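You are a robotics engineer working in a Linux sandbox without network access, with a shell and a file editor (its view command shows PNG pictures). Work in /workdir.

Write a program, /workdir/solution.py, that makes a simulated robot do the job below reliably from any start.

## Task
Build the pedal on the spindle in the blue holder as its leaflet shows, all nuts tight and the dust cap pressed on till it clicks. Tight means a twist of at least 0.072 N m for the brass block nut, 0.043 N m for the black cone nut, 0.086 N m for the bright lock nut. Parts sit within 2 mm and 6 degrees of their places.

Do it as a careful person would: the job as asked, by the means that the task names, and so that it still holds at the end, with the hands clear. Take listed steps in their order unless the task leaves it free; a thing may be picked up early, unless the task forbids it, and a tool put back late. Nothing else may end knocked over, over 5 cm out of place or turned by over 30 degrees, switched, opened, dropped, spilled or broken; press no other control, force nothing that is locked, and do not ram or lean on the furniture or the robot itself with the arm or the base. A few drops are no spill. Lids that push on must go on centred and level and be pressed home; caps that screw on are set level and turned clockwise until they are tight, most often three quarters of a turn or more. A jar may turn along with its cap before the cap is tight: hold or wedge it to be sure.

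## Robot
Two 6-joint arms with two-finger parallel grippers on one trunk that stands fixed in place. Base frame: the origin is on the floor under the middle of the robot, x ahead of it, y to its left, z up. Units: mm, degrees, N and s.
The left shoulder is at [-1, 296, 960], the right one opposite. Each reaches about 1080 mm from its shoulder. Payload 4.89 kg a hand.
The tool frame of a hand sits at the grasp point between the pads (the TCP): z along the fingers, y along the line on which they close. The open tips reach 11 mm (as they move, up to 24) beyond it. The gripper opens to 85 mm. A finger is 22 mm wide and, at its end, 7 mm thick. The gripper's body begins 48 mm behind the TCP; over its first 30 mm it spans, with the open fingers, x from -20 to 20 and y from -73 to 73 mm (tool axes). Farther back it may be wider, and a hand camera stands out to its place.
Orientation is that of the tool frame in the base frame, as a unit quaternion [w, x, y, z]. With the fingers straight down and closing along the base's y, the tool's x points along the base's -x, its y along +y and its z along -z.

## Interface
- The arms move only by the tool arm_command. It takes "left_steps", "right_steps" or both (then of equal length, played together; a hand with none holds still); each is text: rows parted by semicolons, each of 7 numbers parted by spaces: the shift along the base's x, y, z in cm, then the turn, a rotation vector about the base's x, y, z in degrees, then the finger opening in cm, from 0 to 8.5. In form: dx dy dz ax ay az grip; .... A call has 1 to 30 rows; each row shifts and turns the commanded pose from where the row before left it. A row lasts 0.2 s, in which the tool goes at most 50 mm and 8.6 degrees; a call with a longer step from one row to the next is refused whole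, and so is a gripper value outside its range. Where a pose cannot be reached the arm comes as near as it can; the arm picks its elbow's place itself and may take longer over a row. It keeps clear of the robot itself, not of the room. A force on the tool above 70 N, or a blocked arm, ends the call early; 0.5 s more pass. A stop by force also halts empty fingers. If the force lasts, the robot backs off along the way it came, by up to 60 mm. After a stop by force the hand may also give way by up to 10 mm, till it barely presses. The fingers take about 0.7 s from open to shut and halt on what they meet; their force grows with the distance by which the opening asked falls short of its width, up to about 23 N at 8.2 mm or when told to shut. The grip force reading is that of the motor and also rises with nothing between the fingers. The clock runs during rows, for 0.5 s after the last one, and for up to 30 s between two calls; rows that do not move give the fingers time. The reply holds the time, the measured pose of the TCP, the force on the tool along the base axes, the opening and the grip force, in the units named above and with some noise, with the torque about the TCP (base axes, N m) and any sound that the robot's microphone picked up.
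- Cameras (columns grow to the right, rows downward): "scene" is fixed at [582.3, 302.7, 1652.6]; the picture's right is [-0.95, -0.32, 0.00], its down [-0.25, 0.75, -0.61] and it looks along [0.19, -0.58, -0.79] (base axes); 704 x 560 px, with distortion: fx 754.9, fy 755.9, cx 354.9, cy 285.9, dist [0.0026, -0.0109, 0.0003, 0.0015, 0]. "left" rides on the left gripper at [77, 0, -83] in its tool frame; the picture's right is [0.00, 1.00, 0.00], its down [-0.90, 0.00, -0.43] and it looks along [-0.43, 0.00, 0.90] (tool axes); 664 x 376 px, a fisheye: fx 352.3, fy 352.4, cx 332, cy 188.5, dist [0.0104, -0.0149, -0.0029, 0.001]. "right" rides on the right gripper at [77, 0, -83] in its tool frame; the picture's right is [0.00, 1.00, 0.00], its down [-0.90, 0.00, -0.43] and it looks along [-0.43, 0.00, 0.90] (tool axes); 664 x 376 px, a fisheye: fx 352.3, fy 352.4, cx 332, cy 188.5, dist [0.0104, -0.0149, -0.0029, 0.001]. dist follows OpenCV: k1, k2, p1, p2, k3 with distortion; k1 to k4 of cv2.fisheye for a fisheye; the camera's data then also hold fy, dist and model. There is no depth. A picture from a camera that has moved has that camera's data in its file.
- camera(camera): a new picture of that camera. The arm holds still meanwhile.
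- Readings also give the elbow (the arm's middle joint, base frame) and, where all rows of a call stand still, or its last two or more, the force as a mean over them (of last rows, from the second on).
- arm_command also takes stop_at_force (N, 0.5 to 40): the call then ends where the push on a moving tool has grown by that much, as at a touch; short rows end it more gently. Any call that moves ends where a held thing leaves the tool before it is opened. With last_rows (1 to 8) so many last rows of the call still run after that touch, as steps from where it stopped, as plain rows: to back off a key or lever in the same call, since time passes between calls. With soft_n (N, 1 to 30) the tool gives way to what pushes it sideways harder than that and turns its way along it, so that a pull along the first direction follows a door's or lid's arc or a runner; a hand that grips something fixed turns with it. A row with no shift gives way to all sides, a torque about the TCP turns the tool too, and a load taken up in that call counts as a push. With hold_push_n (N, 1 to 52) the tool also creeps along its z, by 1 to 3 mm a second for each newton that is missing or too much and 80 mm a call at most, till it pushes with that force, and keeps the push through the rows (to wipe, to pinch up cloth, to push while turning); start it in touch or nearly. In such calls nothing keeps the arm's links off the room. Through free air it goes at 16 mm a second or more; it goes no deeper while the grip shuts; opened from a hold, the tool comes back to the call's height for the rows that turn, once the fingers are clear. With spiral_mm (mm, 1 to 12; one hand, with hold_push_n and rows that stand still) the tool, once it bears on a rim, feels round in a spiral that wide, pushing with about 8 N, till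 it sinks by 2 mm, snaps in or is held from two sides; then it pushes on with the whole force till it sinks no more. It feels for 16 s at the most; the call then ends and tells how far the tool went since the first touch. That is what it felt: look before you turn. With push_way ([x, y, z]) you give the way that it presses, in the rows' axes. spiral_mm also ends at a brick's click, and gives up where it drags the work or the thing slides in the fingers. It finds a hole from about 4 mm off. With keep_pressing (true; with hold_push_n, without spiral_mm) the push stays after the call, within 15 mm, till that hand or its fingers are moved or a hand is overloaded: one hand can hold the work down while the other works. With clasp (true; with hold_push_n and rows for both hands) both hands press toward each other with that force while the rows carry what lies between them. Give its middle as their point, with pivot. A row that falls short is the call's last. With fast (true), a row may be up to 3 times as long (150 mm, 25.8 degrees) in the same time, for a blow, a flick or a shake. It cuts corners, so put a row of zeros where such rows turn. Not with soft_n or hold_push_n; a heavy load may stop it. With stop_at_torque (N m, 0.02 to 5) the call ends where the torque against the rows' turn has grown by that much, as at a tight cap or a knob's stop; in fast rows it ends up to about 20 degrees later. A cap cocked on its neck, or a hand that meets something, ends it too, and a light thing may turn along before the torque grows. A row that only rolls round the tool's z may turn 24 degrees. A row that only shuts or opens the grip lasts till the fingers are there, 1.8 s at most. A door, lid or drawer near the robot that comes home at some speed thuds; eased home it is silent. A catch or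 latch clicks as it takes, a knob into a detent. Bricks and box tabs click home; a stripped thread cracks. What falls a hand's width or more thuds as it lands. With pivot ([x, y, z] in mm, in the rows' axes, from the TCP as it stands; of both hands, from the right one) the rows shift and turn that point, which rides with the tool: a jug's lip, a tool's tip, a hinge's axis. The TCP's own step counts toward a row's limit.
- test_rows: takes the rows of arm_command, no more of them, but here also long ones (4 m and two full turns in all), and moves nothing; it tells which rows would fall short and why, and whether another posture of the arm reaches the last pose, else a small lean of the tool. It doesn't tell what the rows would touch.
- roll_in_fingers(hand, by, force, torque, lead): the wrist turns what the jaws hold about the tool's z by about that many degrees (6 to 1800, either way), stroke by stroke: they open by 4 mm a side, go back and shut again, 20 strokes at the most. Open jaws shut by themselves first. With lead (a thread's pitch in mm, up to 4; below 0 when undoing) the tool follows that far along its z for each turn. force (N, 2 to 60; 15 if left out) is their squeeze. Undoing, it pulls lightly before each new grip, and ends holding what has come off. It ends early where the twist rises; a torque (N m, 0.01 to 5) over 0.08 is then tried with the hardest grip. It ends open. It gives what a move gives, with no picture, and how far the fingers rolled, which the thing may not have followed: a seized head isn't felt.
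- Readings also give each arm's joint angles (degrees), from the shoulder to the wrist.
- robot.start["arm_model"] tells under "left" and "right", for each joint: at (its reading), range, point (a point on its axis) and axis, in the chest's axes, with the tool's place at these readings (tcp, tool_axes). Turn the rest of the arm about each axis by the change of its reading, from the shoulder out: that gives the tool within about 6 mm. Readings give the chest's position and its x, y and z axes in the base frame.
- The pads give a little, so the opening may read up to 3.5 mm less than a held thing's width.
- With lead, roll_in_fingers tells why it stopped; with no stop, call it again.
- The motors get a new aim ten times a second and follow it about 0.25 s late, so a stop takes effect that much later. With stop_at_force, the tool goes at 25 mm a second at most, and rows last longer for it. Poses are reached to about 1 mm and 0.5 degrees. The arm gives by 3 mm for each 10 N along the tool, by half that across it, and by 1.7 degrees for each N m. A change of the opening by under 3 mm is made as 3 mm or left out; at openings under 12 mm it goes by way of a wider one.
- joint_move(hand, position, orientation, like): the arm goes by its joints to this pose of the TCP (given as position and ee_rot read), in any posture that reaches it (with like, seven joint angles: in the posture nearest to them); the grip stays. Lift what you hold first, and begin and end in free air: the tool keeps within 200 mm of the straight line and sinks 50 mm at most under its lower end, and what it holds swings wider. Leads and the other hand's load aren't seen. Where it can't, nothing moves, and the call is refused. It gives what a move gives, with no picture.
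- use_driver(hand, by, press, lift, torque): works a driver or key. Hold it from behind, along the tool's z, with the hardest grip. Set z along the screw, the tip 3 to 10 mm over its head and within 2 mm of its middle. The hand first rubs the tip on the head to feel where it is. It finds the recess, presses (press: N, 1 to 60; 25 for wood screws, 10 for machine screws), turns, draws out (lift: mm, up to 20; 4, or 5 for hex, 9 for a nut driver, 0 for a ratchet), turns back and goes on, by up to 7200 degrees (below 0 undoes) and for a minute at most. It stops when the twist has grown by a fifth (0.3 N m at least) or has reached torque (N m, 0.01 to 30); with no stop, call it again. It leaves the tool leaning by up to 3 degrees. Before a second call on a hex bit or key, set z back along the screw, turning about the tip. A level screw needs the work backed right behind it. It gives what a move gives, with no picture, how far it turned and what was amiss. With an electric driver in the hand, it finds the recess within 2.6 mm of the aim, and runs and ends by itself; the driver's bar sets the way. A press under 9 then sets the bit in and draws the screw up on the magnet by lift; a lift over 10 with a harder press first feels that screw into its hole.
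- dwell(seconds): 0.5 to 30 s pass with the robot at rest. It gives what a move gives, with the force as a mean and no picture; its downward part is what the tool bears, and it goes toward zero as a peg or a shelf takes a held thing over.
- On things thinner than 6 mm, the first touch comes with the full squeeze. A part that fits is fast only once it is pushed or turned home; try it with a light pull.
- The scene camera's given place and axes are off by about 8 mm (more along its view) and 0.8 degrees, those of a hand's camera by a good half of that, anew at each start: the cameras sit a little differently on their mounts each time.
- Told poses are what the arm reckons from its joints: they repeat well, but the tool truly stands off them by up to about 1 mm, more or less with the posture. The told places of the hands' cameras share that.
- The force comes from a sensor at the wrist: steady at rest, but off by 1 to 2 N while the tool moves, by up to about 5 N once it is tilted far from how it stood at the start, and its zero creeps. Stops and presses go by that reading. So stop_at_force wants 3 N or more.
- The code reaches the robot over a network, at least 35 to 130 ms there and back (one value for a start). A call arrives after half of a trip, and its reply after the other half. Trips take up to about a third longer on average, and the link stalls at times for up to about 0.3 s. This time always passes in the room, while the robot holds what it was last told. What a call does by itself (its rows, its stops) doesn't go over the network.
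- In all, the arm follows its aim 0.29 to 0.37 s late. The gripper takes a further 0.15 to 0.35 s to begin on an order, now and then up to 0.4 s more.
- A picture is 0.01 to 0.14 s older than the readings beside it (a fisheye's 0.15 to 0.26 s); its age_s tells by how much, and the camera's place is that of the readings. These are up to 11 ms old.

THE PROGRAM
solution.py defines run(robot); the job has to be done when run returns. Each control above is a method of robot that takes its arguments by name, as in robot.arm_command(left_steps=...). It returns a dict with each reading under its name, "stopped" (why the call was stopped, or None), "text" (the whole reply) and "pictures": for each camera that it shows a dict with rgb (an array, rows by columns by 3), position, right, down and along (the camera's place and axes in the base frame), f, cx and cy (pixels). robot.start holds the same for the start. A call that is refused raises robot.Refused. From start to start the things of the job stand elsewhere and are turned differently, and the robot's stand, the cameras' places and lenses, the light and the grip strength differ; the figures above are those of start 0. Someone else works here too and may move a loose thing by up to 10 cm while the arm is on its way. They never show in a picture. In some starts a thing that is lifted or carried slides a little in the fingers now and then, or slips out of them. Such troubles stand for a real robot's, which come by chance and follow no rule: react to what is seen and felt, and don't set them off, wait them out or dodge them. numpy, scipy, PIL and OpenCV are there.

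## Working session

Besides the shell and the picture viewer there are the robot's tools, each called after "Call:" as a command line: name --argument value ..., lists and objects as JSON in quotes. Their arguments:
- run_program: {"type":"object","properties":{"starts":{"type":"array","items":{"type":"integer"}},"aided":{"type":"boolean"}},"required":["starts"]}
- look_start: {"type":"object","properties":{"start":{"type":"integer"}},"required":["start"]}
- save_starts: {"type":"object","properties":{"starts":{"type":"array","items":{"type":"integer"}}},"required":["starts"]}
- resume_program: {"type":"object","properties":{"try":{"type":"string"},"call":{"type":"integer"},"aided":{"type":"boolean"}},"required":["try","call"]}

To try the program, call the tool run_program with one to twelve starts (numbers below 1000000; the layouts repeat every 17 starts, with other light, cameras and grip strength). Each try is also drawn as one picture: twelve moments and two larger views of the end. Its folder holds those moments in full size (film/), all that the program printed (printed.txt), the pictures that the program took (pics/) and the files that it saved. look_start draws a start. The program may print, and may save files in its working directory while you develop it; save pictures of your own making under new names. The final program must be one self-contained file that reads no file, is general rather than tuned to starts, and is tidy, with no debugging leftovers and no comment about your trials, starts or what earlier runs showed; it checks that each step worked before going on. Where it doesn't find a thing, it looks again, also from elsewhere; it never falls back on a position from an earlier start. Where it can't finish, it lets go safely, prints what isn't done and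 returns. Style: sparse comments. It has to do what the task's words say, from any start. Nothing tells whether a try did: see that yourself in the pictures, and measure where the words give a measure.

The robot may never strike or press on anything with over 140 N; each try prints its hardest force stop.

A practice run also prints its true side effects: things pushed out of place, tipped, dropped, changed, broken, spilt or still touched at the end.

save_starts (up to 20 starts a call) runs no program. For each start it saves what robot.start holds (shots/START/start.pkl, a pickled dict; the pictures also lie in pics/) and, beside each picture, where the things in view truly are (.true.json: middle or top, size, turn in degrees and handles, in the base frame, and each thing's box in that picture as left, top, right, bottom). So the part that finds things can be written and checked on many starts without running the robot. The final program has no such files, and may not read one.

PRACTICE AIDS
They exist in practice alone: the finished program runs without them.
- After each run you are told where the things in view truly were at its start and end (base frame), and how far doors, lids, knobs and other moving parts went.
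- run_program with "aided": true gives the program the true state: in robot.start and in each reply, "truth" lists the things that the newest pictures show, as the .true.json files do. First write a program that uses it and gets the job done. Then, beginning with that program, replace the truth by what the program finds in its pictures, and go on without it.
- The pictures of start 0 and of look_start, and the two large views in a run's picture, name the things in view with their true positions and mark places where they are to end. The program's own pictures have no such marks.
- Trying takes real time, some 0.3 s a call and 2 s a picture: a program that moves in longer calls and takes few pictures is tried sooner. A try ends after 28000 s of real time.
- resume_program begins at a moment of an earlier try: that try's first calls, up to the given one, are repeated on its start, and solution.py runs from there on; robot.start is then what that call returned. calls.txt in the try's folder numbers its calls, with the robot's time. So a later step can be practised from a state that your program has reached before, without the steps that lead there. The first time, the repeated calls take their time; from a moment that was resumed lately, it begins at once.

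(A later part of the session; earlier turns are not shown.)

View /workdir/pics/m.png

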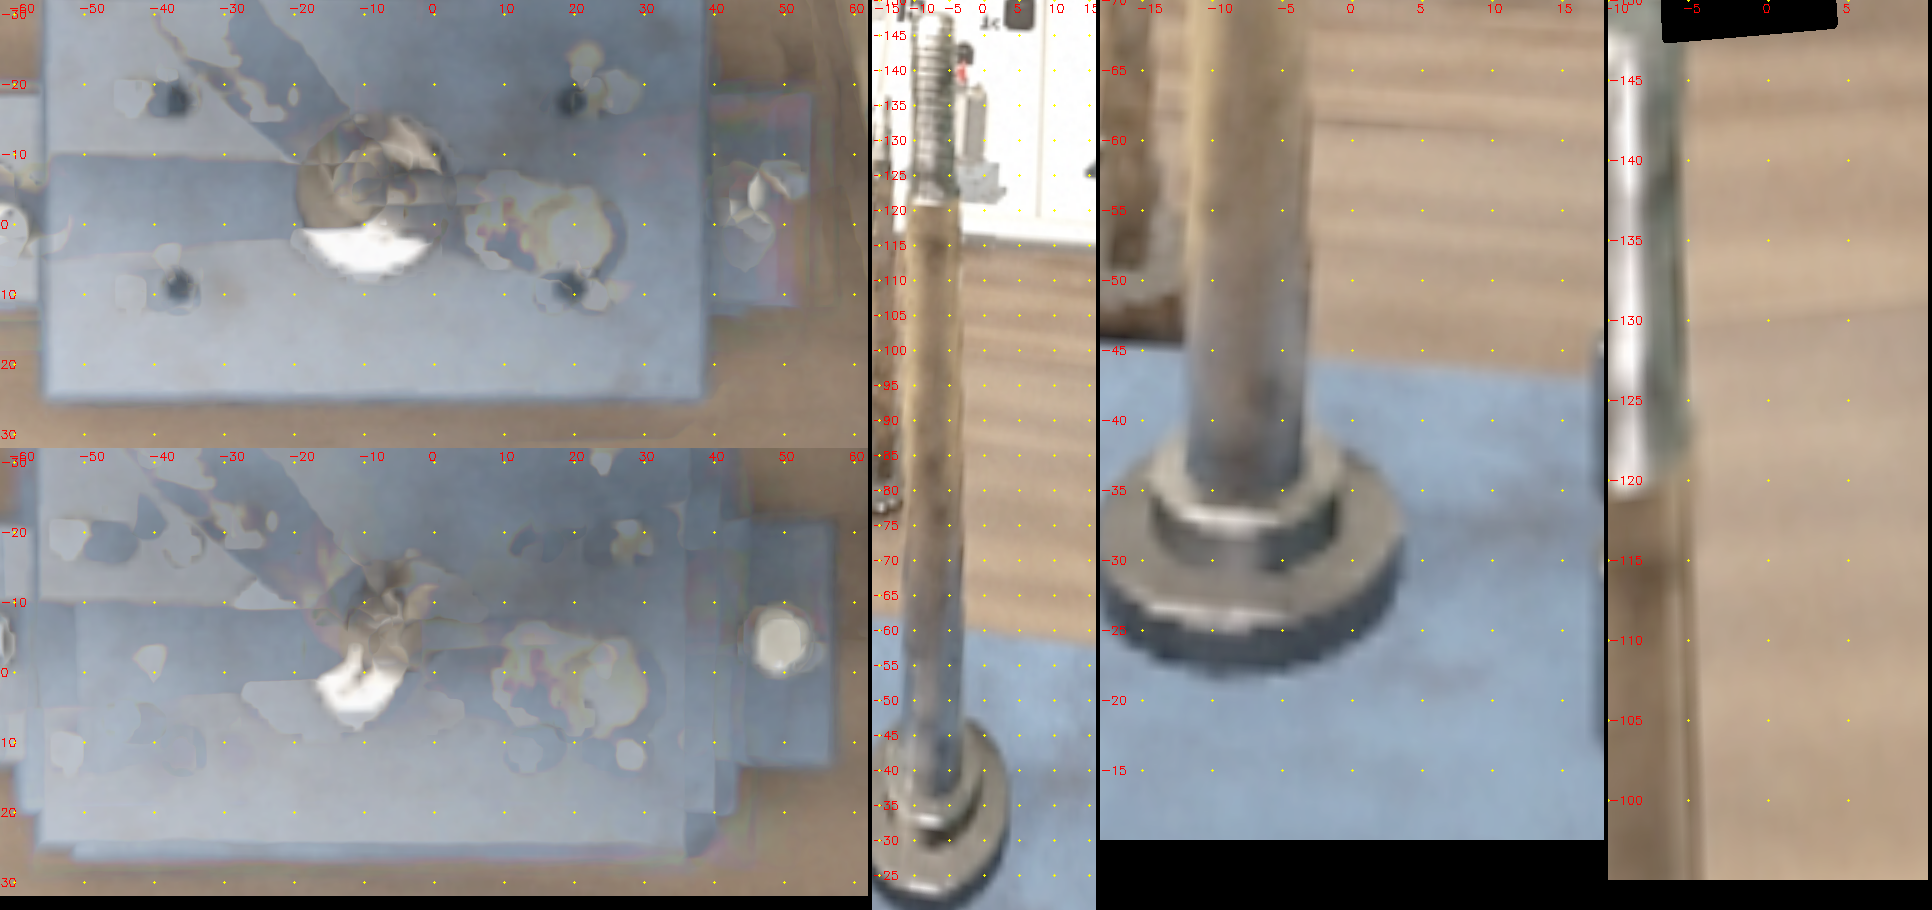

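```bash
cd /workdir; ls; wc -l dev/*.py; cat dev/p0_head.py dev/p1_arm.py
```

```text
dev
pics
runs
shots
solution.py
start0
  118 dev/base.py
   69 dev/dv.py
   17 dev/ex1.py
   34 dev/ex2.py
   31 dev/ex3.py
   33 dev/ex4.py
   43 dev/ex5.py
   28 dev/ex6.py
   14 dev/mont.py
   96 dev/p0_head.py
  119 dev/p1_arm.py
   98 dev/p2_cam.py
  218 dev/p3_shapes.py
   25 dev/t_cal.py
    2 dev/t_cal2.py
   21 dev/t_fing.py
    9 dev/t_geo.py
   12 dev/t_kin.py
  987 total
"""Builds the rubber-block pedal on the spindle in the blue holder, with the right arm and its hand camera."""
import itertools

import cv2
import numpy as np
from scipy import ndimage
from scipy.optimize import least_squares
from scipy.spatial.transform import Rotation as Rot

X, Y, Z = np.eye(3)
DOWN = np.diag([-1.0, 1.0, -1.0])


class Failed(Exception):
    """A step could not be done."""


# ---------------------------------------------------------------- geometry

def unit(v):
    v = np.asarray(v, float)
    return v / (np.linalg.norm(v, axis=-1, keepdims=True) + 1e-12)


def norm(v):
    return np.linalg.norm(v, axis=-1)


def turn(degrees):
    return Rot.from_rotvec(np.asarray(degrees, float), degrees=True).as_matrix()


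def turn_of(R):
    return Rot.from_matrix(R).as_rotvec(degrees=True)


def rz(degrees):
    return turn(Z * degrees)


def wrap(angle, period=360.0):
    return (angle + period / 2) % period - period / 2


def bearing(v):
    return np.degrees(np.arctan2(v[..., 1], v[..., 0]))


def angle_between(a, b):
    return np.degrees(np.arccos(np.clip(np.sum(unit(a) * unit(b), -1), -1, 1)))


def swing(a, b):
    """The shortest rotation that takes direction a to direction b."""
    axis = np.cross(a, b)
    if norm(axis) < 1e-9:
        axis = np.cross(a, X if abs(a[0]) < 0.9 else Y)
    return turn(unit(axis) * angle_between(a, b))


def pose(p=(0, 0, 0), R=np.eye(3)):
    T = np.eye(4)
    T[:3, :3], T[:3, 3] = R, p
    return T


def inv(T):
    return pose(-T[:3, :3].T @ T[:3, 3], T[:3, :3].T)


def place(T, P):
    return np.asarray(P, float) @ T[:3, :3].T + T[:3, 3]


def shifted(T, d):
    return pose(T[:3, 3] + d, T[:3, :3])


def hand_rot(yaw=0.0, pitch=0.0):
    """Fingers down, the camera looking toward yaw; pitch tips the fingers that way."""
    return rz(yaw) @ turn(-Y * pitch) @ DOWN


def grid(*axes):
    return np.stack(np.meshgrid(*axes, indexing='ij'), -1)


def sample(image, uv):
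    """Bilinear values of an image at pixel places of any shape; zero outside."""
    flat = np.asarray(uv, np.float32).reshape(-1, 2)
    width = min(max(len(flat), 1), 4096)
    padded = np.concatenate([flat, np.zeros((-len(flat) % width if len(flat) else 1, 2), np.float32)])
    out = cv2.remap(image, padded.reshape(-1, width, 2), None, cv2.INTER_LINEAR)
    return out.reshape((-1,) + image.shape[2:])[:len(flat)].reshape(np.shape(uv)[:-1] + image.shape[2:])


# ---------------------------------------------------------------- the arm

class Kinematics:
    """Closed-form joint angles and link places of a six-joint arm, elbow up."""

    def __init__(self, start, side):
        model = start['arm_model'][side]
        chest = pose(start['chest position'], np.array(start['chest axes']).T)
        base, shoulder, _, elbow, wrist1, wrist2, wrist3 = place(chest, model['point'])
        across = unit(chest[:3, :3] @ model['axis'][1])
        flat = lambda v: norm(v - across * (v @ across))
        self.base = np.array([base[0], base[1], shoulder[2]])
        self.upper, self.fore = flat(elbow - shoulder), flat(wrist1 - elbow)
        self.offset = (wrist2 - base) @ across
        self.fore_offset = (wrist1 - base) @ across
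        self.link = np.array(model['axis'][5]) @ (wrist2 - wrist3)
        self.hand = norm(place(chest, model['tcp']) - wrist3) + 100.0
        self.range = np.array(model['range'], float)[[0, 1, 3, 4, 5, 6]]

    def solve(self, T):
        """For tool poses (..., 4, 4): joint angles, spare reach, and the elbow and wrist places."""
        x, z = T[..., :3, 0], T[..., :3, 2]
        centre = T[..., :3, 3] - self.hand * z
        d = centre - self.base
        q1 = np.arctan2(d[..., 1], d[..., 0]) - np.arcsin(np.clip(self.offset / norm(d[..., :2]), -1, 1))
        ahead = np.stack([np.cos(q1), np.sin(q1), 0 * q1], -1)
        across = np.cross(Z, ahead)
        back = unit(np.cross(across, z))
        wrist2 = centre + self.link * back
        r, h = np.sum((wrist2 - self.base) * ahead, -1), (wrist2 - self.base)[..., 2]
        span = np.hypot(r, h)
        bend = np.arccos(np.clip((span ** 2 - self.upper ** 2 - self.fore ** 2) / (2 * self.upper * self.fore), -1, 1))
        lean = np.arctan2(r, h) - np.arctan2(self.fore * np.sin(bend), self.upper + self.fore * np.cos(bend))
        pitch = np.arctan2(-back[..., 2], -np.sum(back * ahead, -1))
        q5 = np.arccos(np.clip(np.sum(across * z, -1), -1, 1))
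        q6 = np.arctan2(np.sum(np.cross(back, x) * z, -1), np.sum(back * x, -1))
        joints = np.degrees(np.stack([q1, lean, bend, lean + bend + pitch, q5, q6], -1))
        side = self.base + self.fore_offset * across
        elbow = side + self.upper * (np.sin(lean)[..., None] * ahead + np.cos(lean)[..., None] * Z)
        wrist1 = side + r[..., None] * ahead + h[..., None] * Z
        return joints, self.upper + self.fore - span, (elbow, wrist1, wrist2, centre, across)

    def reaches(self, T):
        joints, spare, _ = self.solve(T)
        inside = (joints > self.range[:, 0] + 6) & (joints < self.range[:, 1] - 10)
        return (spare > 8) & inside.all(-1) & (abs(joints[..., 4] - 90) < 70)

    def path(self, A, B, step=35.0, step_turn=7.0):
        """Poses from A to B on a straight line, turning the way round that the last joint allows."""
        leans, yaws = [], []
        for T in (A, B):
            lean = swing(-Z, T[:3, 2])
            joints = self.solve(T)[0]
            guess = joints[0] - joints[5]
            leans.append(turn_of(lean))
            yaws.append(guess + wrap(bearing(-(lean.T @ T[:3, 0])) - guess))
        angle = np.hypot(norm(leans[1] - leans[0]), yaws[1] - yaws[0]) * 1.1
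        count = int(max(1, np.ceil(norm(B[:3, 3] - A[:3, 3]) / step), np.ceil(angle / step_turn)))
        s = np.linspace(0, 1, count + 1)[:, None]
        out = np.tile(np.eye(4), (count + 1, 1, 1))
        out[:, :3, 3] = A[:3, 3] * (1 - s) + B[:3, 3] * s
        out[:, :3, :3] = turn(leans[0] * (1 - s) + leans[1] * s) @ turn(Z * (yaws[0] * (1 - s) + yaws[1] * s)) @ DOWN
        return out


class Arm:
    def __init__(self, robot, side):
        self.robot, self.side = robot, side
        self.kin = Kinematics(robot.start, side)
        self.take(robot.start)
        self.grip = min(self.width, 85.0)

    def take(self, reply):
        s = self.side
        w, x, y, z = reply[s + '_ee_rot']
        self.T = pose(reply[s + '_position'], Rot.from_quat([x, y, z, w]).as_matrix())
        self.width = reply[s + '_gripper_width']
        self.squeeze = reply[s + '_grasp_force']
        self.force = np.array(reply.get(s + '_mean force', reply[s + '_wrist_force']), float)
        self.reply = reply
        return reply

    @property
    def p(self):
        return self.T[:3, 3].copy()

    @property
    def R(self):
        return self.T[:3, :3].copy()

    def rows(self, shifts, turns=None, grip=None, **options):
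        """Plays rows of shifts (mm) and turns (degrees); returns why it stopped, or None."""
        if grip is not None:
            self.grip = float(np.clip(grip, 0, 85))
        shifts = np.reshape(shifts, (-1, 3))
        turns = np.zeros_like(shifts) if turns is None else np.reshape(turns, (-1, 3))
        table = np.column_stack([shifts / 10, turns, np.full(len(shifts), self.grip / 10)])
        for first in range(0, len(table), 30):
            text = '; '.join(' '.join('%.4f' % v for v in row) for row in table[first:first + 30])
            stopped = self.take(self.robot.arm_command(**{self.side + '_steps': text}, **options))['stopped']
            if stopped:
                return stopped
        return None

    def follow(self, poses, **options):
        turns = turn_of(poses[1:, :3, :3] @ poses[:-1, :3, :3].transpose(0, 2, 1))
        return self.rows(np.diff(poses[:, :3, 3], axis=0), turns, **options)

    def line(self, T, step=35.0, **options):
        return self.follow(self.kin.path(self.T, T, step), **options)

    def fingers(self, opening):
        self.rows(np.zeros(3), grip=opening)

    def feel(self):
        self.rows(np.zeros((2, 3)))
        return self.force
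```

```bash
cd /workdir; cat dev/p2_cam.py dev/p3_shapes.py
```

```text
# ---------------------------------------------------------------- the hand camera

def pad_tip(opening):
    """How far the fingertips reach beyond the tool point at an opening."""
    return np.sqrt(57.1 ** 2 - (opening / 2 - 6.3) ** 2) - 33.25


class View:
    """One picture of the fisheye hand camera."""

    def __init__(self, picture, opening):
        u, _, vt = np.linalg.svd(np.array([picture['right'], picture['down'], picture['along']], float).T)
        self.told = pose(picture['position'], u @ vt)
        self.T = self.told
        self.rgb, self.opening = np.asarray(picture['rgb']), opening
        self.f = np.array([picture['f'], picture.get('fy', picture['f'])])
        self.middle = np.array([picture['cx'], picture['cy']])
        self.k = np.array(picture['dist'], float)
        self.tool = None
        self.free = np.ones(self.rgb.shape[:2], np.float32)
        soft = cv2.GaussianBlur(self.rgb.astype(np.float32), (0, 0), 0.6)
        level = 32 * (cv2.GaussianBlur(soft, (0, 0), 4) + 25)
        self.gx, self.gy = cv2.Scharr(soft, -1, 1, 0) / level, cv2.Scharr(soft, -1, 0, 1) / level
        self.tone = np.log(soft + 8)

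    @property
    def eye(self):
        return self.T[:3, 3]

    def bend(self, t):
        t2, k = t * t, self.k
        return 1 + t2 * (k[0] + t2 * (k[1] + t2 * (k[2] + t2 * k[3])))

    def local_px(self, q):
        r = np.hypot(q[..., 0], q[..., 1]) + 1e-9
        t = np.minimum(np.arctan2(r, q[..., 2]), 1.4)
        return q[..., :2] * (t * self.bend(t) / r)[..., None] * self.f + self.middle

    def px(self, P):
        return self.local_px((np.asarray(P, float) - self.eye) @ self.T[:3, :3])

    def local_ray(self, uv):
        a = (np.asarray(uv, float) - self.middle) / self.f
        t = d = norm(a) + 1e-12
        for _ in range(5):
            t = d / self.bend(t)
        return np.concatenate([a * (np.sin(t) / d)[..., None], np.cos(t)[..., None]], -1)

    def ray(self, uv):
        return self.local_ray(uv) @ self.T[:3, :3].T

    def at_height(self, uv, z):
        d = self.ray(uv)
        return self.eye + d * ((z - self.eye[2]) / d[..., 2])[..., None]

    def mount(self, told_mount, true_mount):
        """Places the camera by its calibrated mount and masks the fingers."""
        self.tool = self.told @ inv(told_mount)
        self.T = self.tool @ true_mount
        self.free = np.zeros(self.rgb.shape[:2], np.float32)
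        self.free[2:-2, 2:-2] = 1
        half, tip = self.opening / 2, pad_tip(self.opening)
        for side in (-1, 1):
            for x, ys, zs in ((11.5, (half - 0.3, half + 7.5), (tip - 38, tip + 0.5)),
                              (9, (half + 6, half + 13), (tip - 45, tip - 4)),
                              (21, (half - 1, half + 34), (tip - 70, tip - 39))):
                corners = grid(np.linspace(-x, x, 3), side * np.array(ys), np.linspace(*zs, 4)).reshape(-1, 3)
                outline = cv2.convexHull(np.round(self.px(place(self.tool, corners))).astype(np.int32))
                cv2.fillConvexPoly(self.free, outline, 0)
        self.free = cv2.erode(self.free, np.ones((3, 3), np.uint8))
        return self


def matched_rays(views):
    """Rays to features that pairs of nearby views share: first views, second views and both rays."""
    sift, matcher = cv2.SIFT_create(900, contrastThreshold=0.025), cv2.BFMatcher()
    features = []
    for v in views:
        mask = cv2.erode(v.free, np.ones((21, 21), np.uint8)).astype(np.uint8)
        points, descriptors = sift.detectAndCompute(cv2.cvtColor(v.rgb, cv2.COLOR_RGB2GRAY), mask)
        features.append((v.local_ray(np.reshape([p.pt for p in points], (-1, 2)) - 0.25), descriptors))
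    found = []
    for i, j in itertools.combinations(range(len(views)), 2):
        if min(len(features[i][0]), len(features[j][0])) > 10 and 40 < norm(views[i].eye - views[j].eye) < 260:
            good = [a for a, b in matcher.knnMatch(features[i][1], features[j][1], 2) if a.distance < 0.7 * b.distance]
            for m in sorted(good, key=lambda m: m.distance)[:60]:
                found.append((i, j, features[i][0][m.queryIdx], features[j][0][m.trainIdx]))
    return [np.array(column) for column in zip(*found)]


def epipolar_errors(cameras, matches):
    i, j, a, b = matches
    a, b = np.einsum('nij,nj->ni', cameras[i, :3, :3], a), np.einsum('nij,nj->ni', cameras[j, :3, :3], b)
    baseline = unit(cameras[j, :3, 3] - cameras[i, :3, 3])
    across = np.hypot(norm(np.cross(a, baseline)), norm(np.cross(b, baseline)))
    return 350 * np.sum(np.cross(a, b) * baseline, -1) / across


# ---------------------------------------------------------------- shapes

def polygon_distance(q, corners):
    """Signed distance of points (..., 2) from a polygon, negative inside."""
    x, y = q[..., 0], q[..., 1]
    nearest, inside = np.full(x.shape, 1e12), np.zeros(x.shape, bool)
    for (ax, ay), (bx, by) in zip(corners, np.roll(corners, -1, 0)):
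        ex, ey, dx, dy = bx - ax, by - ay, x - ax, y - ay
        t = np.clip((dx * ex + dy * ey) / (ex * ex + ey * ey), 0, 1)
        nearest = np.minimum(nearest, (dx - t * ex) ** 2 + (dy - t * ey) ** 2)
        if ey:
            inside ^= ((ay > y) != (by > y)) & (dx < dy * ex / ey)
    return np.where(inside, -1, 1) * np.sqrt(nearest)


def extruded(flat, height):
    return np.minimum(np.maximum(flat, height), 0) + np.hypot(np.maximum(flat, 0), np.maximum(height, 0))


def segment(a, b, spacing):
    """Points along a straight edge, each with its direction."""
    a, b = np.asarray(a, float), np.asarray(b, float)
    count = max(1, int(round(norm(b - a) / spacing)))
    s = (np.arange(count)[:, None] + 0.5) / count
    return np.hstack([a + s * (b - a), np.tile(unit(b - a), (count, 1))])


def circle(radius, z, spacing, at=(0, 0)):
    count = max(12, int(2 * np.pi * radius / spacing))
    t = np.arange(count) * 2 * np.pi / count
    return np.column_stack([at[0] + radius * np.cos(t), at[1] + radius * np.sin(t), z + 0 * t, -np.sin(t), np.cos(t), 0 * t])


class Lathe:
    """A solid turned about an upright axis, from its closed (radius, height) profile."""

    def __init__(self, profile, at=(0, 0)):
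        self.profile, self.at = np.array(profile, float), np.array(at, float)
        self.section = self.profile - (self.profile[:, :1] == 0) * [20, 0]
        radius, heights = self.profile[:, 0].max(), self.profile[:, 1]
        self.bounds = np.array([[*(self.at - radius), heights.min()], [*(self.at + radius), heights.max()]])

    def distance(self, P):
        return polygon_distance(np.stack([norm(P[..., :2] - self.at), P[..., 2]], -1), self.section)

    def edges(self, eye, spacing):
        out = [circle(r, z, spacing, self.at) for r, z in self.profile if r > 0]
        offset = eye[:2] - self.at
        for (r0, z0), (r1, z1) in zip(self.profile, np.roll(self.profile, -1, 0)):
            if r0 > 0 and z1 - z0 > 1.2:
                grazing = (r0 + (r1 - r0) * (eye[2] - z0) / (z1 - z0)) / (norm(offset) + 1e-6)
                if abs(grazing) < 0.9:
                    for t in np.radians(bearing(offset)) + np.array([-1, 1]) * np.arccos(grazing):
                        way = np.array([np.cos(t), np.sin(t)])
                        out.append(segment([*(self.at + r0 * way), z0], [*(self.at + r1 * way), z1], spacing))
        return np.vstack(out)


class Prism:
    """An upright solid from its outline, with round holes (x, y, radius)."""

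    def __init__(self, outline, z0, z1, holes=()):
        self.outline, self.z0, self.z1, self.holes = np.array(outline, float), z0, z1, holes
        self.bounds = np.array([[*self.outline.min(0), z0], [*self.outline.max(0), z1]])
        self.known = {}

    def distance(self, P):
        flat = polygon_distance(P, self.outline)
        for x, y, radius in self.holes:
            flat = np.maximum(flat, radius - np.hypot(P[..., 0] - x, P[..., 1] - y))
        return extruded(flat, np.maximum(self.z0 - P[..., 2], P[..., 2] - self.z1))

    def edges(self, eye, spacing):
        if spacing not in self.known:
            after, before = np.roll(self.outline, -1, 0), np.roll(self.outline, 1, 0)
            out = []
            for z in (self.z0, self.z1):
                out += [segment([*a, z], [*b, z], spacing) for a, b in zip(self.outline, after)]
                out += [circle(radius, z, spacing, (x, y)) for x, y, radius in self.holes]
            sharp = angle_between(after - self.outline, self.outline - before) > 40
            out += [segment([*a, self.z0], [*a, self.z1], spacing) for a in self.outline[sharp]]
            self.known[spacing] = np.vstack(out)
        return self.known[spacing]


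class Shape:
    def __init__(self, *solids):
        self.solids = solids
        self.bounds = np.array([np.min([s.bounds[0] for s in solids], 0), np.max([s.bounds[1] for s in solids], 0)])
        self.size = self.bounds[1] - self.bounds[0]

    def __add__(self, other):
        return Shape(*self.solids, *other.solids)

    def distance(self, P, limit=30.0):
        """Signed distance of points from the shape, cut off at limit."""
        out = np.full(P.shape[:-1], limit)
        for solid in self.solids:
            near = ((P > solid.bounds[0] - limit) & (P < solid.bounds[1] + limit)).all(-1)
            if near.any():
                out[near] = np.minimum(out[near], solid.distance(P[near]))
        return out

    def hides(self, P, eye):
        steps = np.r_[0.4, 0.9, 1.5, 2.2, 3, 4, 5.2, 6.5, np.arange(8, min(norm(self.size) + 10, 150), 2.5)]
        return (self.distance(P[:, None] + steps[:, None] * unit(eye - P)[:, None], 0.0) < -0.12).any(1)

    def edges(self, eye, spacing):
        """The edge points seen from eye, and their directions."""
        found = np.vstack([s.edges(eye, spacing) for s in self.solids])
        found = found[~self.hides(found[:, :3], eye)]
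        return found[:, :3], found[:, 3:]


def rod(radius, z0, z1, at=(0, 0)):
    return Lathe([(0, z0), (radius, z0), (radius, z1), (0, z1)], at)


def tube(inner, outer, z0, z1, at=(0, 0)):
    return Lathe([(inner, z0), (outer, z0), (outer, z1), (inner, z1)], at)


def box(x, y, z0, z1, at=(0, 0)):
    return Prism(np.array([(-1, -1), (1, -1), (1, 1), (-1, 1)]) * [x / 2, y / 2] + at, z0, z1)


def hexagon(flats):
    t = np.radians(np.arange(6) * 60)
    return np.column_stack([np.cos(t), np.sin(t)]) * flats / np.sqrt(3)


# ---------------------------------------------------------------- fitting shapes to pictures

def edge_profiles(view, uv, normal, offsets):
    """How much of an edge lies across each point's normal, at each offset."""
    places = uv[:, None] + offsets[:, None] * normal[:, None]
    gx, gy = sample(view.gx, places), sample(view.gy, places)
    nx, ny = normal[:, 0, None, None], normal[:, 1, None, None]
    across, along = norm(gx * nx + gy * ny), norm(gx * ny - gy * nx)
    strength = np.maximum(across - 0.8 * along - 0.012, 0)
    peak = across / (ndimage.maximum_filter1d(across, 5, axis=1) + 1e-6)
    return strength / (strength + 0.04) * peak ** 6


def projected(view, P, D):
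    """Pixel places of edge points, their normals, and how a shift of a point moves it along its normal."""
    uv = view.px(P)
    slope = np.stack([view.px(P + 0.1 * axis) - uv for axis in np.eye(3)], -1) * 10
    along = np.einsum('nij,nj->ni', slope, D)
    normal = unit(along)[:, ::-1] * [1, -1]
    return uv, normal, np.einsum('ni,nij->nj', normal, slope)


def evidence(shape, T, views, reach, spacing, others=(), masked=True):
    """Edge profiles of a placed shape in all views, with their response to its shift (mm) and turn (degrees)."""
    offsets = np.arange(-reach, reach + 0.25, 0.5)
    profiles, responses = [np.zeros((0, len(offsets)))], [np.zeros((0, 6))]
    for view in views:
        P, D = shape.edges(place(inv(T), view.eye), spacing)
        P, D = place(T, P), D @ T[:3, :3].T
        uv, normal, shift = projected(view, P, D)
        keep = sample(view.free if masked else np.ones_like(view.free), uv) > 0.9
        for other, at in others:
            keep[keep] = ~other.hides(place(inv(at), P[keep]), place(inv(at), view.eye))
        if keep.any():
            profiles.append(edge_profiles(view, uv[keep], normal[keep], offsets))
            responses.append(np.hstack([shift, np.cross(P - T[:3, 3], shift) * np.pi / 180])[keep])
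    return np.vstack(profiles), np.vstack(responses)


def climb(profiles, J, starts, widths, prior=1.0):
    """Mean-shift ascent from each start, over ever finer blurs; returns the ends and their scores."""
    x, rows, middle = np.array(starts, float), np.arange(len(profiles)), (profiles.shape[1] - 1) / 2

    def at(table):
        index = np.clip(middle + 2 * x @ J.T, 0, 2 * middle - 1e-6)
        low = index.astype(int)
        return table[rows, low] + (index - low) * (table[rows, low + 1] - table[rows, low])

    for width in widths:
        density = ndimage.gaussian_filter1d(profiles, 2 * width, axis=1, mode='constant') * width
        slope = ndimage.gaussian_filter1d(profiles, 2 * width, axis=1, mode='constant', order=1) * 2 * width ** 3
        for _ in range(6):
            H = np.einsum('kn,ni,nj->kij', at(density), J, J, optimize=True) + prior * width ** 2 * np.eye(J.shape[1])
            x += 1.4 * np.linalg.solve(H, (at(slope) @ J - prior * width ** 2 * x)[..., None])[..., 0]
    return x, at(ndimage.maximum_filter1d(profiles, 3, axis=1)).mean(1)


def freedom(shifts=(), turns=()):
    """The ways a fit may move, as columns: shift vectors (mm) and turn vectors (degrees) of a likely size."""
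    return np.array([[*s, 0, 0, 0] for s in shifts] + [[0, 0, 0, *t] for t in turns], float).T


def upright_freedom(xy, z=0.0, yaw=0.0, lean=0.0):
    return freedom([xy * X, xy * Y] + [z * Z] * bool(z), [yaw * Z] * bool(yaw) + [lean * X, lean * Y] * bool(lean))


def fit(shape, T, views, ways, spacing=2.0, rounds=2, tries=24, **options):
    """The pose near T whose edges match the pictures best, and a score from 0 to 1."""
    rng, score = np.random.default_rng(0), 0.0
    for number in range(rounds + 1):
        last = number == rounds
        scale = 0.5 ** number
        distance = min(norm(v.eye - T[:3, 3]) for v in views)
        spread = max(norm(ways[:3].T).max(), norm(ways[3:].T).max() * norm(shape.size) / 115) * scale * 350 / distance
        profiles, J = evidence(shape, T, views, 4 if last else int(np.clip(2.5 * spread + 3, 5, 30)), spacing, **options)
        if len(profiles) < 12:
            return T, 0.0
        starts = rng.normal(size=(1 if last else tries, ways.shape[1])) * scale
        starts[0] = 0
        widths = [0.9, 0.6] if last else [w for w in (4, 2.5) if w < spread / 1.5] + [1.5, 0.9]
        ends, scores = climb(profiles, J @ ways, starts, widths)
        best = np.argmax(scores - 0.002 * np.sum(ends ** 2, 1))
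        move, score = ways @ ends[best], scores[best]
        T = pose(T[:3, 3] + move[:3], turn(move[3:]) @ T[:3, :3])
    return T, score
```

```bash
cd /workdir; cat dev/dv.py dev/ex6.py dev/t_geo.py dev/mont.py
```

```text
import pickle, glob, json, sys, os, time
for f in sorted(glob.glob('/workdir/dev/p[0-9]*_*.py')): exec(compile(open(f).read(), f, 'exec'))
from mont import mont
np.set_printoptions(precision=2, suppress=True, linewidth=170)
def truth(start):
    T={}
    for c in ['scene','left','right']:
        for t in json.load(open(f'/workdir/shots/{start%17}/pics/000_{c}.true.json'))['things']:
            T[(t['name'],tuple(t['centre']))]=t
    return list(T.values())
def raw_survey(start):
    D=pickle.load(open(sorted(glob.glob(f'/workdir/runs/*_start{start}/survey.pkl'))[-1],'rb'))
    V=[View(v['pic'],v['w']) for v in D['views']]
    M=np.array([inv(pose(v['p'],v['R']))@w.told for v,w in zip(D['views'],V)])
    told=pose(M[:,:3,3].mean(0),Rot.from_matrix(M[:,:3,:3]).mean().as_matrix())
    return V,told,D
def mv_mount(start):
    fn=f'/workdir/dev/cache/mv{start}.pkl'; os.makedirs('/workdir/dev/cache',exist_ok=True)
    V,told,D=raw_survey(start)
    if not os.path.exists(fn):
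        for v in V: v.mount(told,told)
        m=matched_rays(V); tools=np.array([v.tool for v in V])
        mk=lambda x: pose(told[:3,3]+x[:3],turn(x[3:6])@told[:3,:3])
        x=np.zeros(6)
        for lim,fs in ((20,2),(3,.4)):
            k=abs(epipolar_errors(tools@mk(x),m))<lim; mm=[c[k] for c in m]
            x=least_squares(lambda x: np.r_[epipolar_errors(tools@mk(x),mm),x[:3]/5,x[3:]/.5],x,loss='cauchy',f_scale=fs).x
        print(start,x,np.median(abs(epipolar_errors(tools@mk(x),mm))).round(2),k.sum())
        pickle.dump((mk(x),mm),open(fn,'wb'))
    M=pickle.load(open(fn,'rb'))[0]
    for v in V: v.mount(told,M)
    return V,told,M
def overlay(view,items,centre,half=40,S=5,gamma=.7,spacing=1.5):
    u=np.round(view.px(centre)).astype(int)
    A=np.array([[S,0,S*(half-u[0])],[0,S,S*(half-u[1])]],float)
    im=cv2.warpAffine(np.ascontiguousarray(view.rgb[:,:,::-1]),A,(2*half*S,2*half*S),flags=cv2.INTER_CUBIC)
    im=(255*(im/255.)**gamma).astype(np.uint8)
    for k,(sh,T) in enumerate(items):
        P,_=sh.edges(place(inv(T),view.eye),spacing)
        for q in view.px(place(T,P))@A[:,:2].T+A[:,2]:
            cv2.circle(im,tuple(np.round(q*16).astype(int)),12,[(0,0,255),(0,255,0),(255,0,255),(255,255,0)][k%4],-1,cv2.LINE_AA,4)
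    return im[::-1,::-1].copy()
def ortho(views,o,a,b,ra,rb,s=4,agg=np.median):
    g=grid(np.arange(*ra,1/s),np.arange(*rb,1/s)); P=np.asarray(o)+g[...,:1]*a+g[...,1:]*b
    L=[]
    for v in views:
        uv=v.px(P); c=sample(v.rgb.astype(np.float32),uv); c[sample(v.free,uv)<.9]=np.nan; L.append(c)
    import warnings; warnings.simplefilter('ignore')
    return np.nan_to_num(np.nanmedian(L,0))[:,:,::-1].astype(np.uint8)
def load_pic(f,told,M,opening=85.2):
    p=json.load(open(f[:-3]+'json')); p['rgb']=cv2.imread(f)[:,:,::-1].copy()
    return View(p,opening).mount(told,M)
def lab(im,ra,rb,s,step=5,g=.7):
    im=(255*(im/255.)**g).astype(np.uint8).copy()
    for a in np.arange(np.ceil(ra[0]/step)*step,ra[1],step):
        cv2.putText(im,'%g'%a,(0,int((a-ra[0])*s)+4),0,.4,(0,0,255))
        for b in np.arange(np.ceil(rb[0]/step)*step,rb[1],step): cv2.circle(im,(int((b-rb[0])*s),int((a-ra[0])*s)),1,(0,255,255),-1)
    for b in np.arange(np.ceil(rb[0]/step)*step,rb[1],step): cv2.putText(im,'%g'%b,(int((b-rb[0])*s)-6,12),0,.4,(0,0,255))
    return im
def side(v,o,ra,rb,s=8,step=5):
    d=unit((np.asarray(o)-v.eye)*[1,1,0])
    return lab(ortho([v],o,-Z,np.cross(d,Z),ra,rb,s),ra,rb,s,step)
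def top(vs,o,yaw,ra,rb,s=8,step=5):
    return lab(ortho(vs,o,rz(yaw)@-X,rz(yaw)@-Y,ra,rb,s),ra,rb,s,step)
def hcat(ims,out):
    h=max(i.shape[0] for i in ims)
    M=np.hstack([np.pad(i,((0,h-i.shape[0]),(0,4),(0,0))) for i in ims])
    if out: cv2.imwrite(out,M)
    return M
import pickle
from_base = None
def run(robot):
    a = Arm(robot, 'right')
    l = Arm(robot, 'left')
    l.line(pose([430, 330, 1150], DOWN))
    L = []
    def shot(p, yaw, pitch, g=85):
        st = a.line(pose(p, hand_rot(yaw, pitch)), grip=g)
        if st or np.linalg.norm(a.p - p) > 5:
            print('short', p, a.p, st)
        a.rows(np.zeros(3))
        r = robot.camera(camera='right')
        L.append(dict(pic=r['pictures']['right'], p=a.p, R=a.R, w=a.width))
        return Cam(r['pictures']['right'])
    cams = [shot([450, -250, 1120], 0, 10), shot([600, -330, 1120], 0, 5), shot([620, -170, 1120], -40, 5)]
    h = find_blue(cams)
    def rel(dx, dy, z=960):
        return np.array([max(h[0] + dx, 400), h[1] + dy, z])
    for dx, dy, yaw, pitch in ((-290, 220, 0, -10), (-290, 60, 0, -10), (-290, -90, 0, -10), (-150, -90, 0, -10), (-150, 60, 0, -10), (-150, 220, 0, -10),
                               (-30, 200, 0, 5), (-20, 60, 0, 0), (-20, -90, 0, 0), (70, -90, 0, 5), (70, 60, 0, 10), (70, 200, 0, 20),
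                               (20, 130, 90, 0), (-140, 130, 90, 0), (-140, 60, -90, 0), (40, 60, -90, 0), (20, -110, -90, 5), (-140, -110, -90, 5)):
        shot(rel(dx, dy), yaw, pitch)
    shot(rel(0, 0, 915), -90, 0, 85)
    shot(rel(0, 0, 915), 0, 0, 85)
    shot(rel(0, 0, 915), 90, 0, 85)
    shot(rel(-20, 0, 930), 0, 20, 20)
    pickle.dump(dict(views=L, h=h), open('survey.pkl', 'wb'))
from dv import *
V,told,M=mv_mount(0)
C={f[-13:-10]:load_pic(f,told,M) for f in sorted(glob.glob('../runs/003_start0/pics/*right.png'))[1:]}
sh=Shape(box(50,86,0,25),rod(5,25,110),rod(11,25,28))
T,sc=fit(sh,pose([815,-280,740]),V[9:12]+V[-4:]+[C['075'],C['078'],C['082']],upright_freedom(4,2,3)); print(T[:3,3],bearing(T[:,0]),sc)
o=T[:3,3]; yaw=bearing(T[:,0])
a=top([C['075'],C['096'],C['100'],V[-3],V[-2],V[-4]],o+25*Z,yaw,(-32,32),(-62,62),7,10)
b=top([C['075'],C['096'],C['100'],V[-3],V[-2],V[-4]],o+5*Z,yaw,(-32,32),(-62,62),7,10)
hcat([np.vstack([a,b]),side(C['078'],o,(-150,-20),(-16,16),7),side(C['082'],o,(-70,-10),(-18,18),14),side(V[-1],o,(-150,-95),(-10,10),16)],'../pics/m.png')
import sys, cv2, numpy as np
def mont(ims, cols, out, scale=1.0, rot=False):
    ims=[cv2.imread(i) if isinstance(i,str) else i for i in ims]
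    if rot: ims=[i[::-1,::-1] for i in ims]
    if scale!=1: ims=[cv2.resize(i,None,fx=scale,fy=scale,interpolation=cv2.INTER_CUBIC if scale>1 else cv2.INTER_AREA) for i in ims]
    h=max(i.shape[0] for i in ims); w=max(i.shape[1] for i in ims)
    rows=-(-len(ims)//cols)
    M=np.zeros((rows*h,cols*w,3),np.uint8)
    for k,i in enumerate(ims):
        if i.ndim==2: i=np.dstack([i]*3)
        M[k//cols*h:k//cols*h+i.shape[0],k%cols*w:k%cols*w+i.shape[1]]=i
    cv2.imwrite(out,M)
if __name__=='__main__':
    mont(sys.argv[5:],int(sys.argv[2]),sys.argv[1],float(sys.argv[3]),sys.argv[4]=='r')
```

View /workdir/start0/pics/000_scene.png

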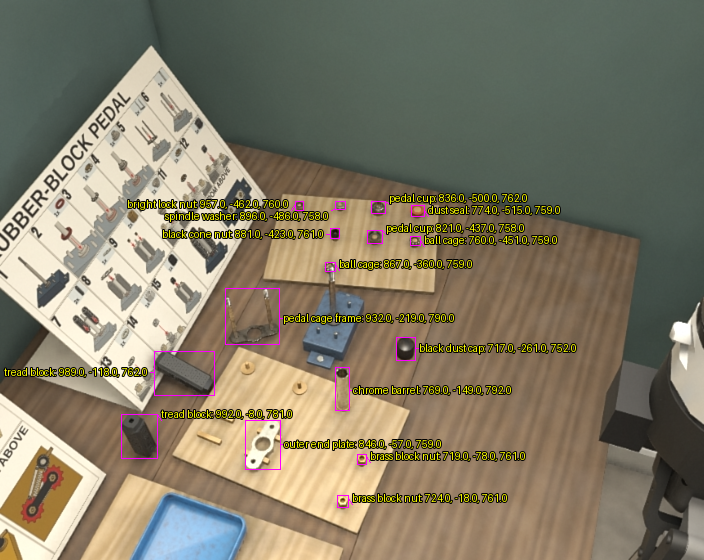

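```bash
cd /workdir; ls runs; ls runs/002_start0/pics runs/003_start0/pics | tr '\n' ' '; ls pics; cat shots/0/pics/000_scene.true.json | head -c 2500
```

```text
002_start0
003_start0
004_start0
006_start0
008_start14
009_start14
010_start0
010_start1
010_start2
010_start3
010_start4
010_start5
010_start6
010_start7
011_start10
011_start11
011_start12
011_start13
011_start15
011_start16
011_start8
011_start9
runs/002_start0/pics: 000_left.json 000_left.png 000_right.json 000_right.png 000_scene.json 000_scene.png 002_right.json 002_right.png 005_right.json 005_right.png 007_right.json 007_right.png 009_right.json 009_right.png 012_right.json 012_right.png 014_right.json 014_right.png 016_right.json 016_right.png 020_right.json 020_right.png 022_right.json 022_right.png 025_right.json 025_right.png  runs/003_start0/pics: 000_left.json 000_left.png 000_right.json 000_right.png 000_scene.json 000_scene.png 005_right.json 005_right.png 008_right.json 008_right.png 012_right.json 012_right.png 015_right.json 015_right.png 019_right.json 019_right.png 022_right.json 022_right.png 026_right.json 026_right.png 029_right.json 029_right.png 033_right.json 033_right.png 036_right.json 036_right.png 040_right.json 040_right.png 043_right.json 043_right.png 047_right.json 047_right.png 050_right.json 050_right.png 055_right.json 055_right.png 058_right.json 058_right.png 062_right.json 062_right.png 065_right.json 065_right.png 070_right.json 070_right.png 075_right.json 075_right.png 078_right.json 078_right.png 082_right.json 082_right.png 087_right.json 087_right.png 091_right.json 091_right.png 096_right.json 096_right.png 100_right.json 100_right.png 104_right.json 104_right.png m.png
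m2.png
scenes0.png
scenes1.png
scenes2.png
{"time_s": 0.0, "things": [{"name": "dust seal", "centre": [774.0, -515.0, 759.0], "size": [22.0, 21.0, 4.0], "yaw": -77.0, "tilt": 0, "foot_top_z": [757.0, 761.0], "box": [411, 205, 424, 216]}, {"name": "ball cage", "centre": [760.0, -451.0, 759.0], "size": [17.0, 17.0, 4.0], "yaw": -77.0, "tilt": 0, "foot_top_z": [757.0, 761.0], "box": [410, 236, 420, 245]}, {"name": "ball cage", "centre": [867.0, -360.0, 759.0], "size": [17.0, 17.0, 4.0], "yaw": -77.0, "tilt": 0, "foot_top_z": [757.0, 761.0], "box": [325, 262, 335, 271]}, {"name": "pedal cup", "centre": [836.0, -500.0, 762.0], "size": [22.0, 21.0, 11.0], "yaw": -77.0, "tilt": 0, "foot_top_z": [757.0, 768.0], "box": [371, 201, 385, 213]}, {"name": "pedal cup", "centre": [821.0, -437.0, 758.0], "size": [22.0, 21.0, 11.0], "yaw": -77.0, "tilt": 180, "foot_top_z": [753.0, 764.0], "box": [367, 230, 382, 243]}, {"name": "pedal cage frame", "centre": [932.0, -219.0, 790.0], "size": [72.0, 28.0, 100.0], "yaw": -145.0, "tilt": 0, "foot_top_z": [740.0, 840.0], "box": [225, 288, 279, 344]}, {"name": "chrome barrel", "centre": [769.0, -149.0, 792.0], "size": [16.0, 16.0, 80.0], "yaw": -94.0, "tilt": 0, "foot_top_z": [752.0, 832.0], "box": [335, 367, 349, 410]}, {"name": "tread block", "centre": [992.0, -8.0, 781.0], "size": [22.0, 25.0, 82.0], "yaw": -93.0, "tilt": 0, "foot_top_z": [740.0, 822.0], "box": [121, 414, 157, 458]}, {"name": "tread block", "centre": [989.0, -118.0, 762.0], "size": [22.0, 25.0, 82.0], "yaw": -5.0, "tilt": 74, "foot_top_z": [740.0, 784.0], "box": [154, 351, 214, 395]}, {"name": "outer end plate", "centre": [846.0, -57.0, 759.0], "size": [72.0, 28.0, 3.0], "yaw": -94.0, "tilt": 0, "foot_top_z": [758.0, 761.0], "box": [245, 420, 280, 469]}, {"name": "spindle washer",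 "centre": [896.0, -486.0, 758.0], "size": [16.0, 15.0, 2.0], "yaw": -77.0, "tilt": 0, "foot_top_z": [757.0, 759.0], "box": [335, 201, 345, 209]}, {"name": "brass block nut", "centre": [724.0, -18.0, 761.0], "size": [13.0, 11.0, 8.0], "yaw": -94.0, "tilt": 0, "foot_top_z": [757.0, 765.0], "box": [337, 495, 348, 507]}, {"name": "brass block nut", "centre": [719.0, -78.0, 761.0], "size": [13.0, 11.0, 8.0], "yaw": -94.0, "tilt": 0, "foot_top_z": [757.0, 765.0], "box": [357, 454, 366, 464]}, {"name": "black cone nut", "centre": [881.0, -423.0, 761.0], "size": [15.0, 13.0, 9.0], "yaw": -77.0, "tilt": 0, "foot_top_z": [757.0, 766.0], "box": [330, 228, 339, 238]}, {"name": "bright lock nut", "centre": [957.0, -462.0, 760.0], "size": [14
```

```bash
cd /workdir; python dev/mont.py pics/m.png 2 1.0 r runs/002_start0/pics/0{12,14,16,20,22,25}_right.png
```

```text
(no output)
```

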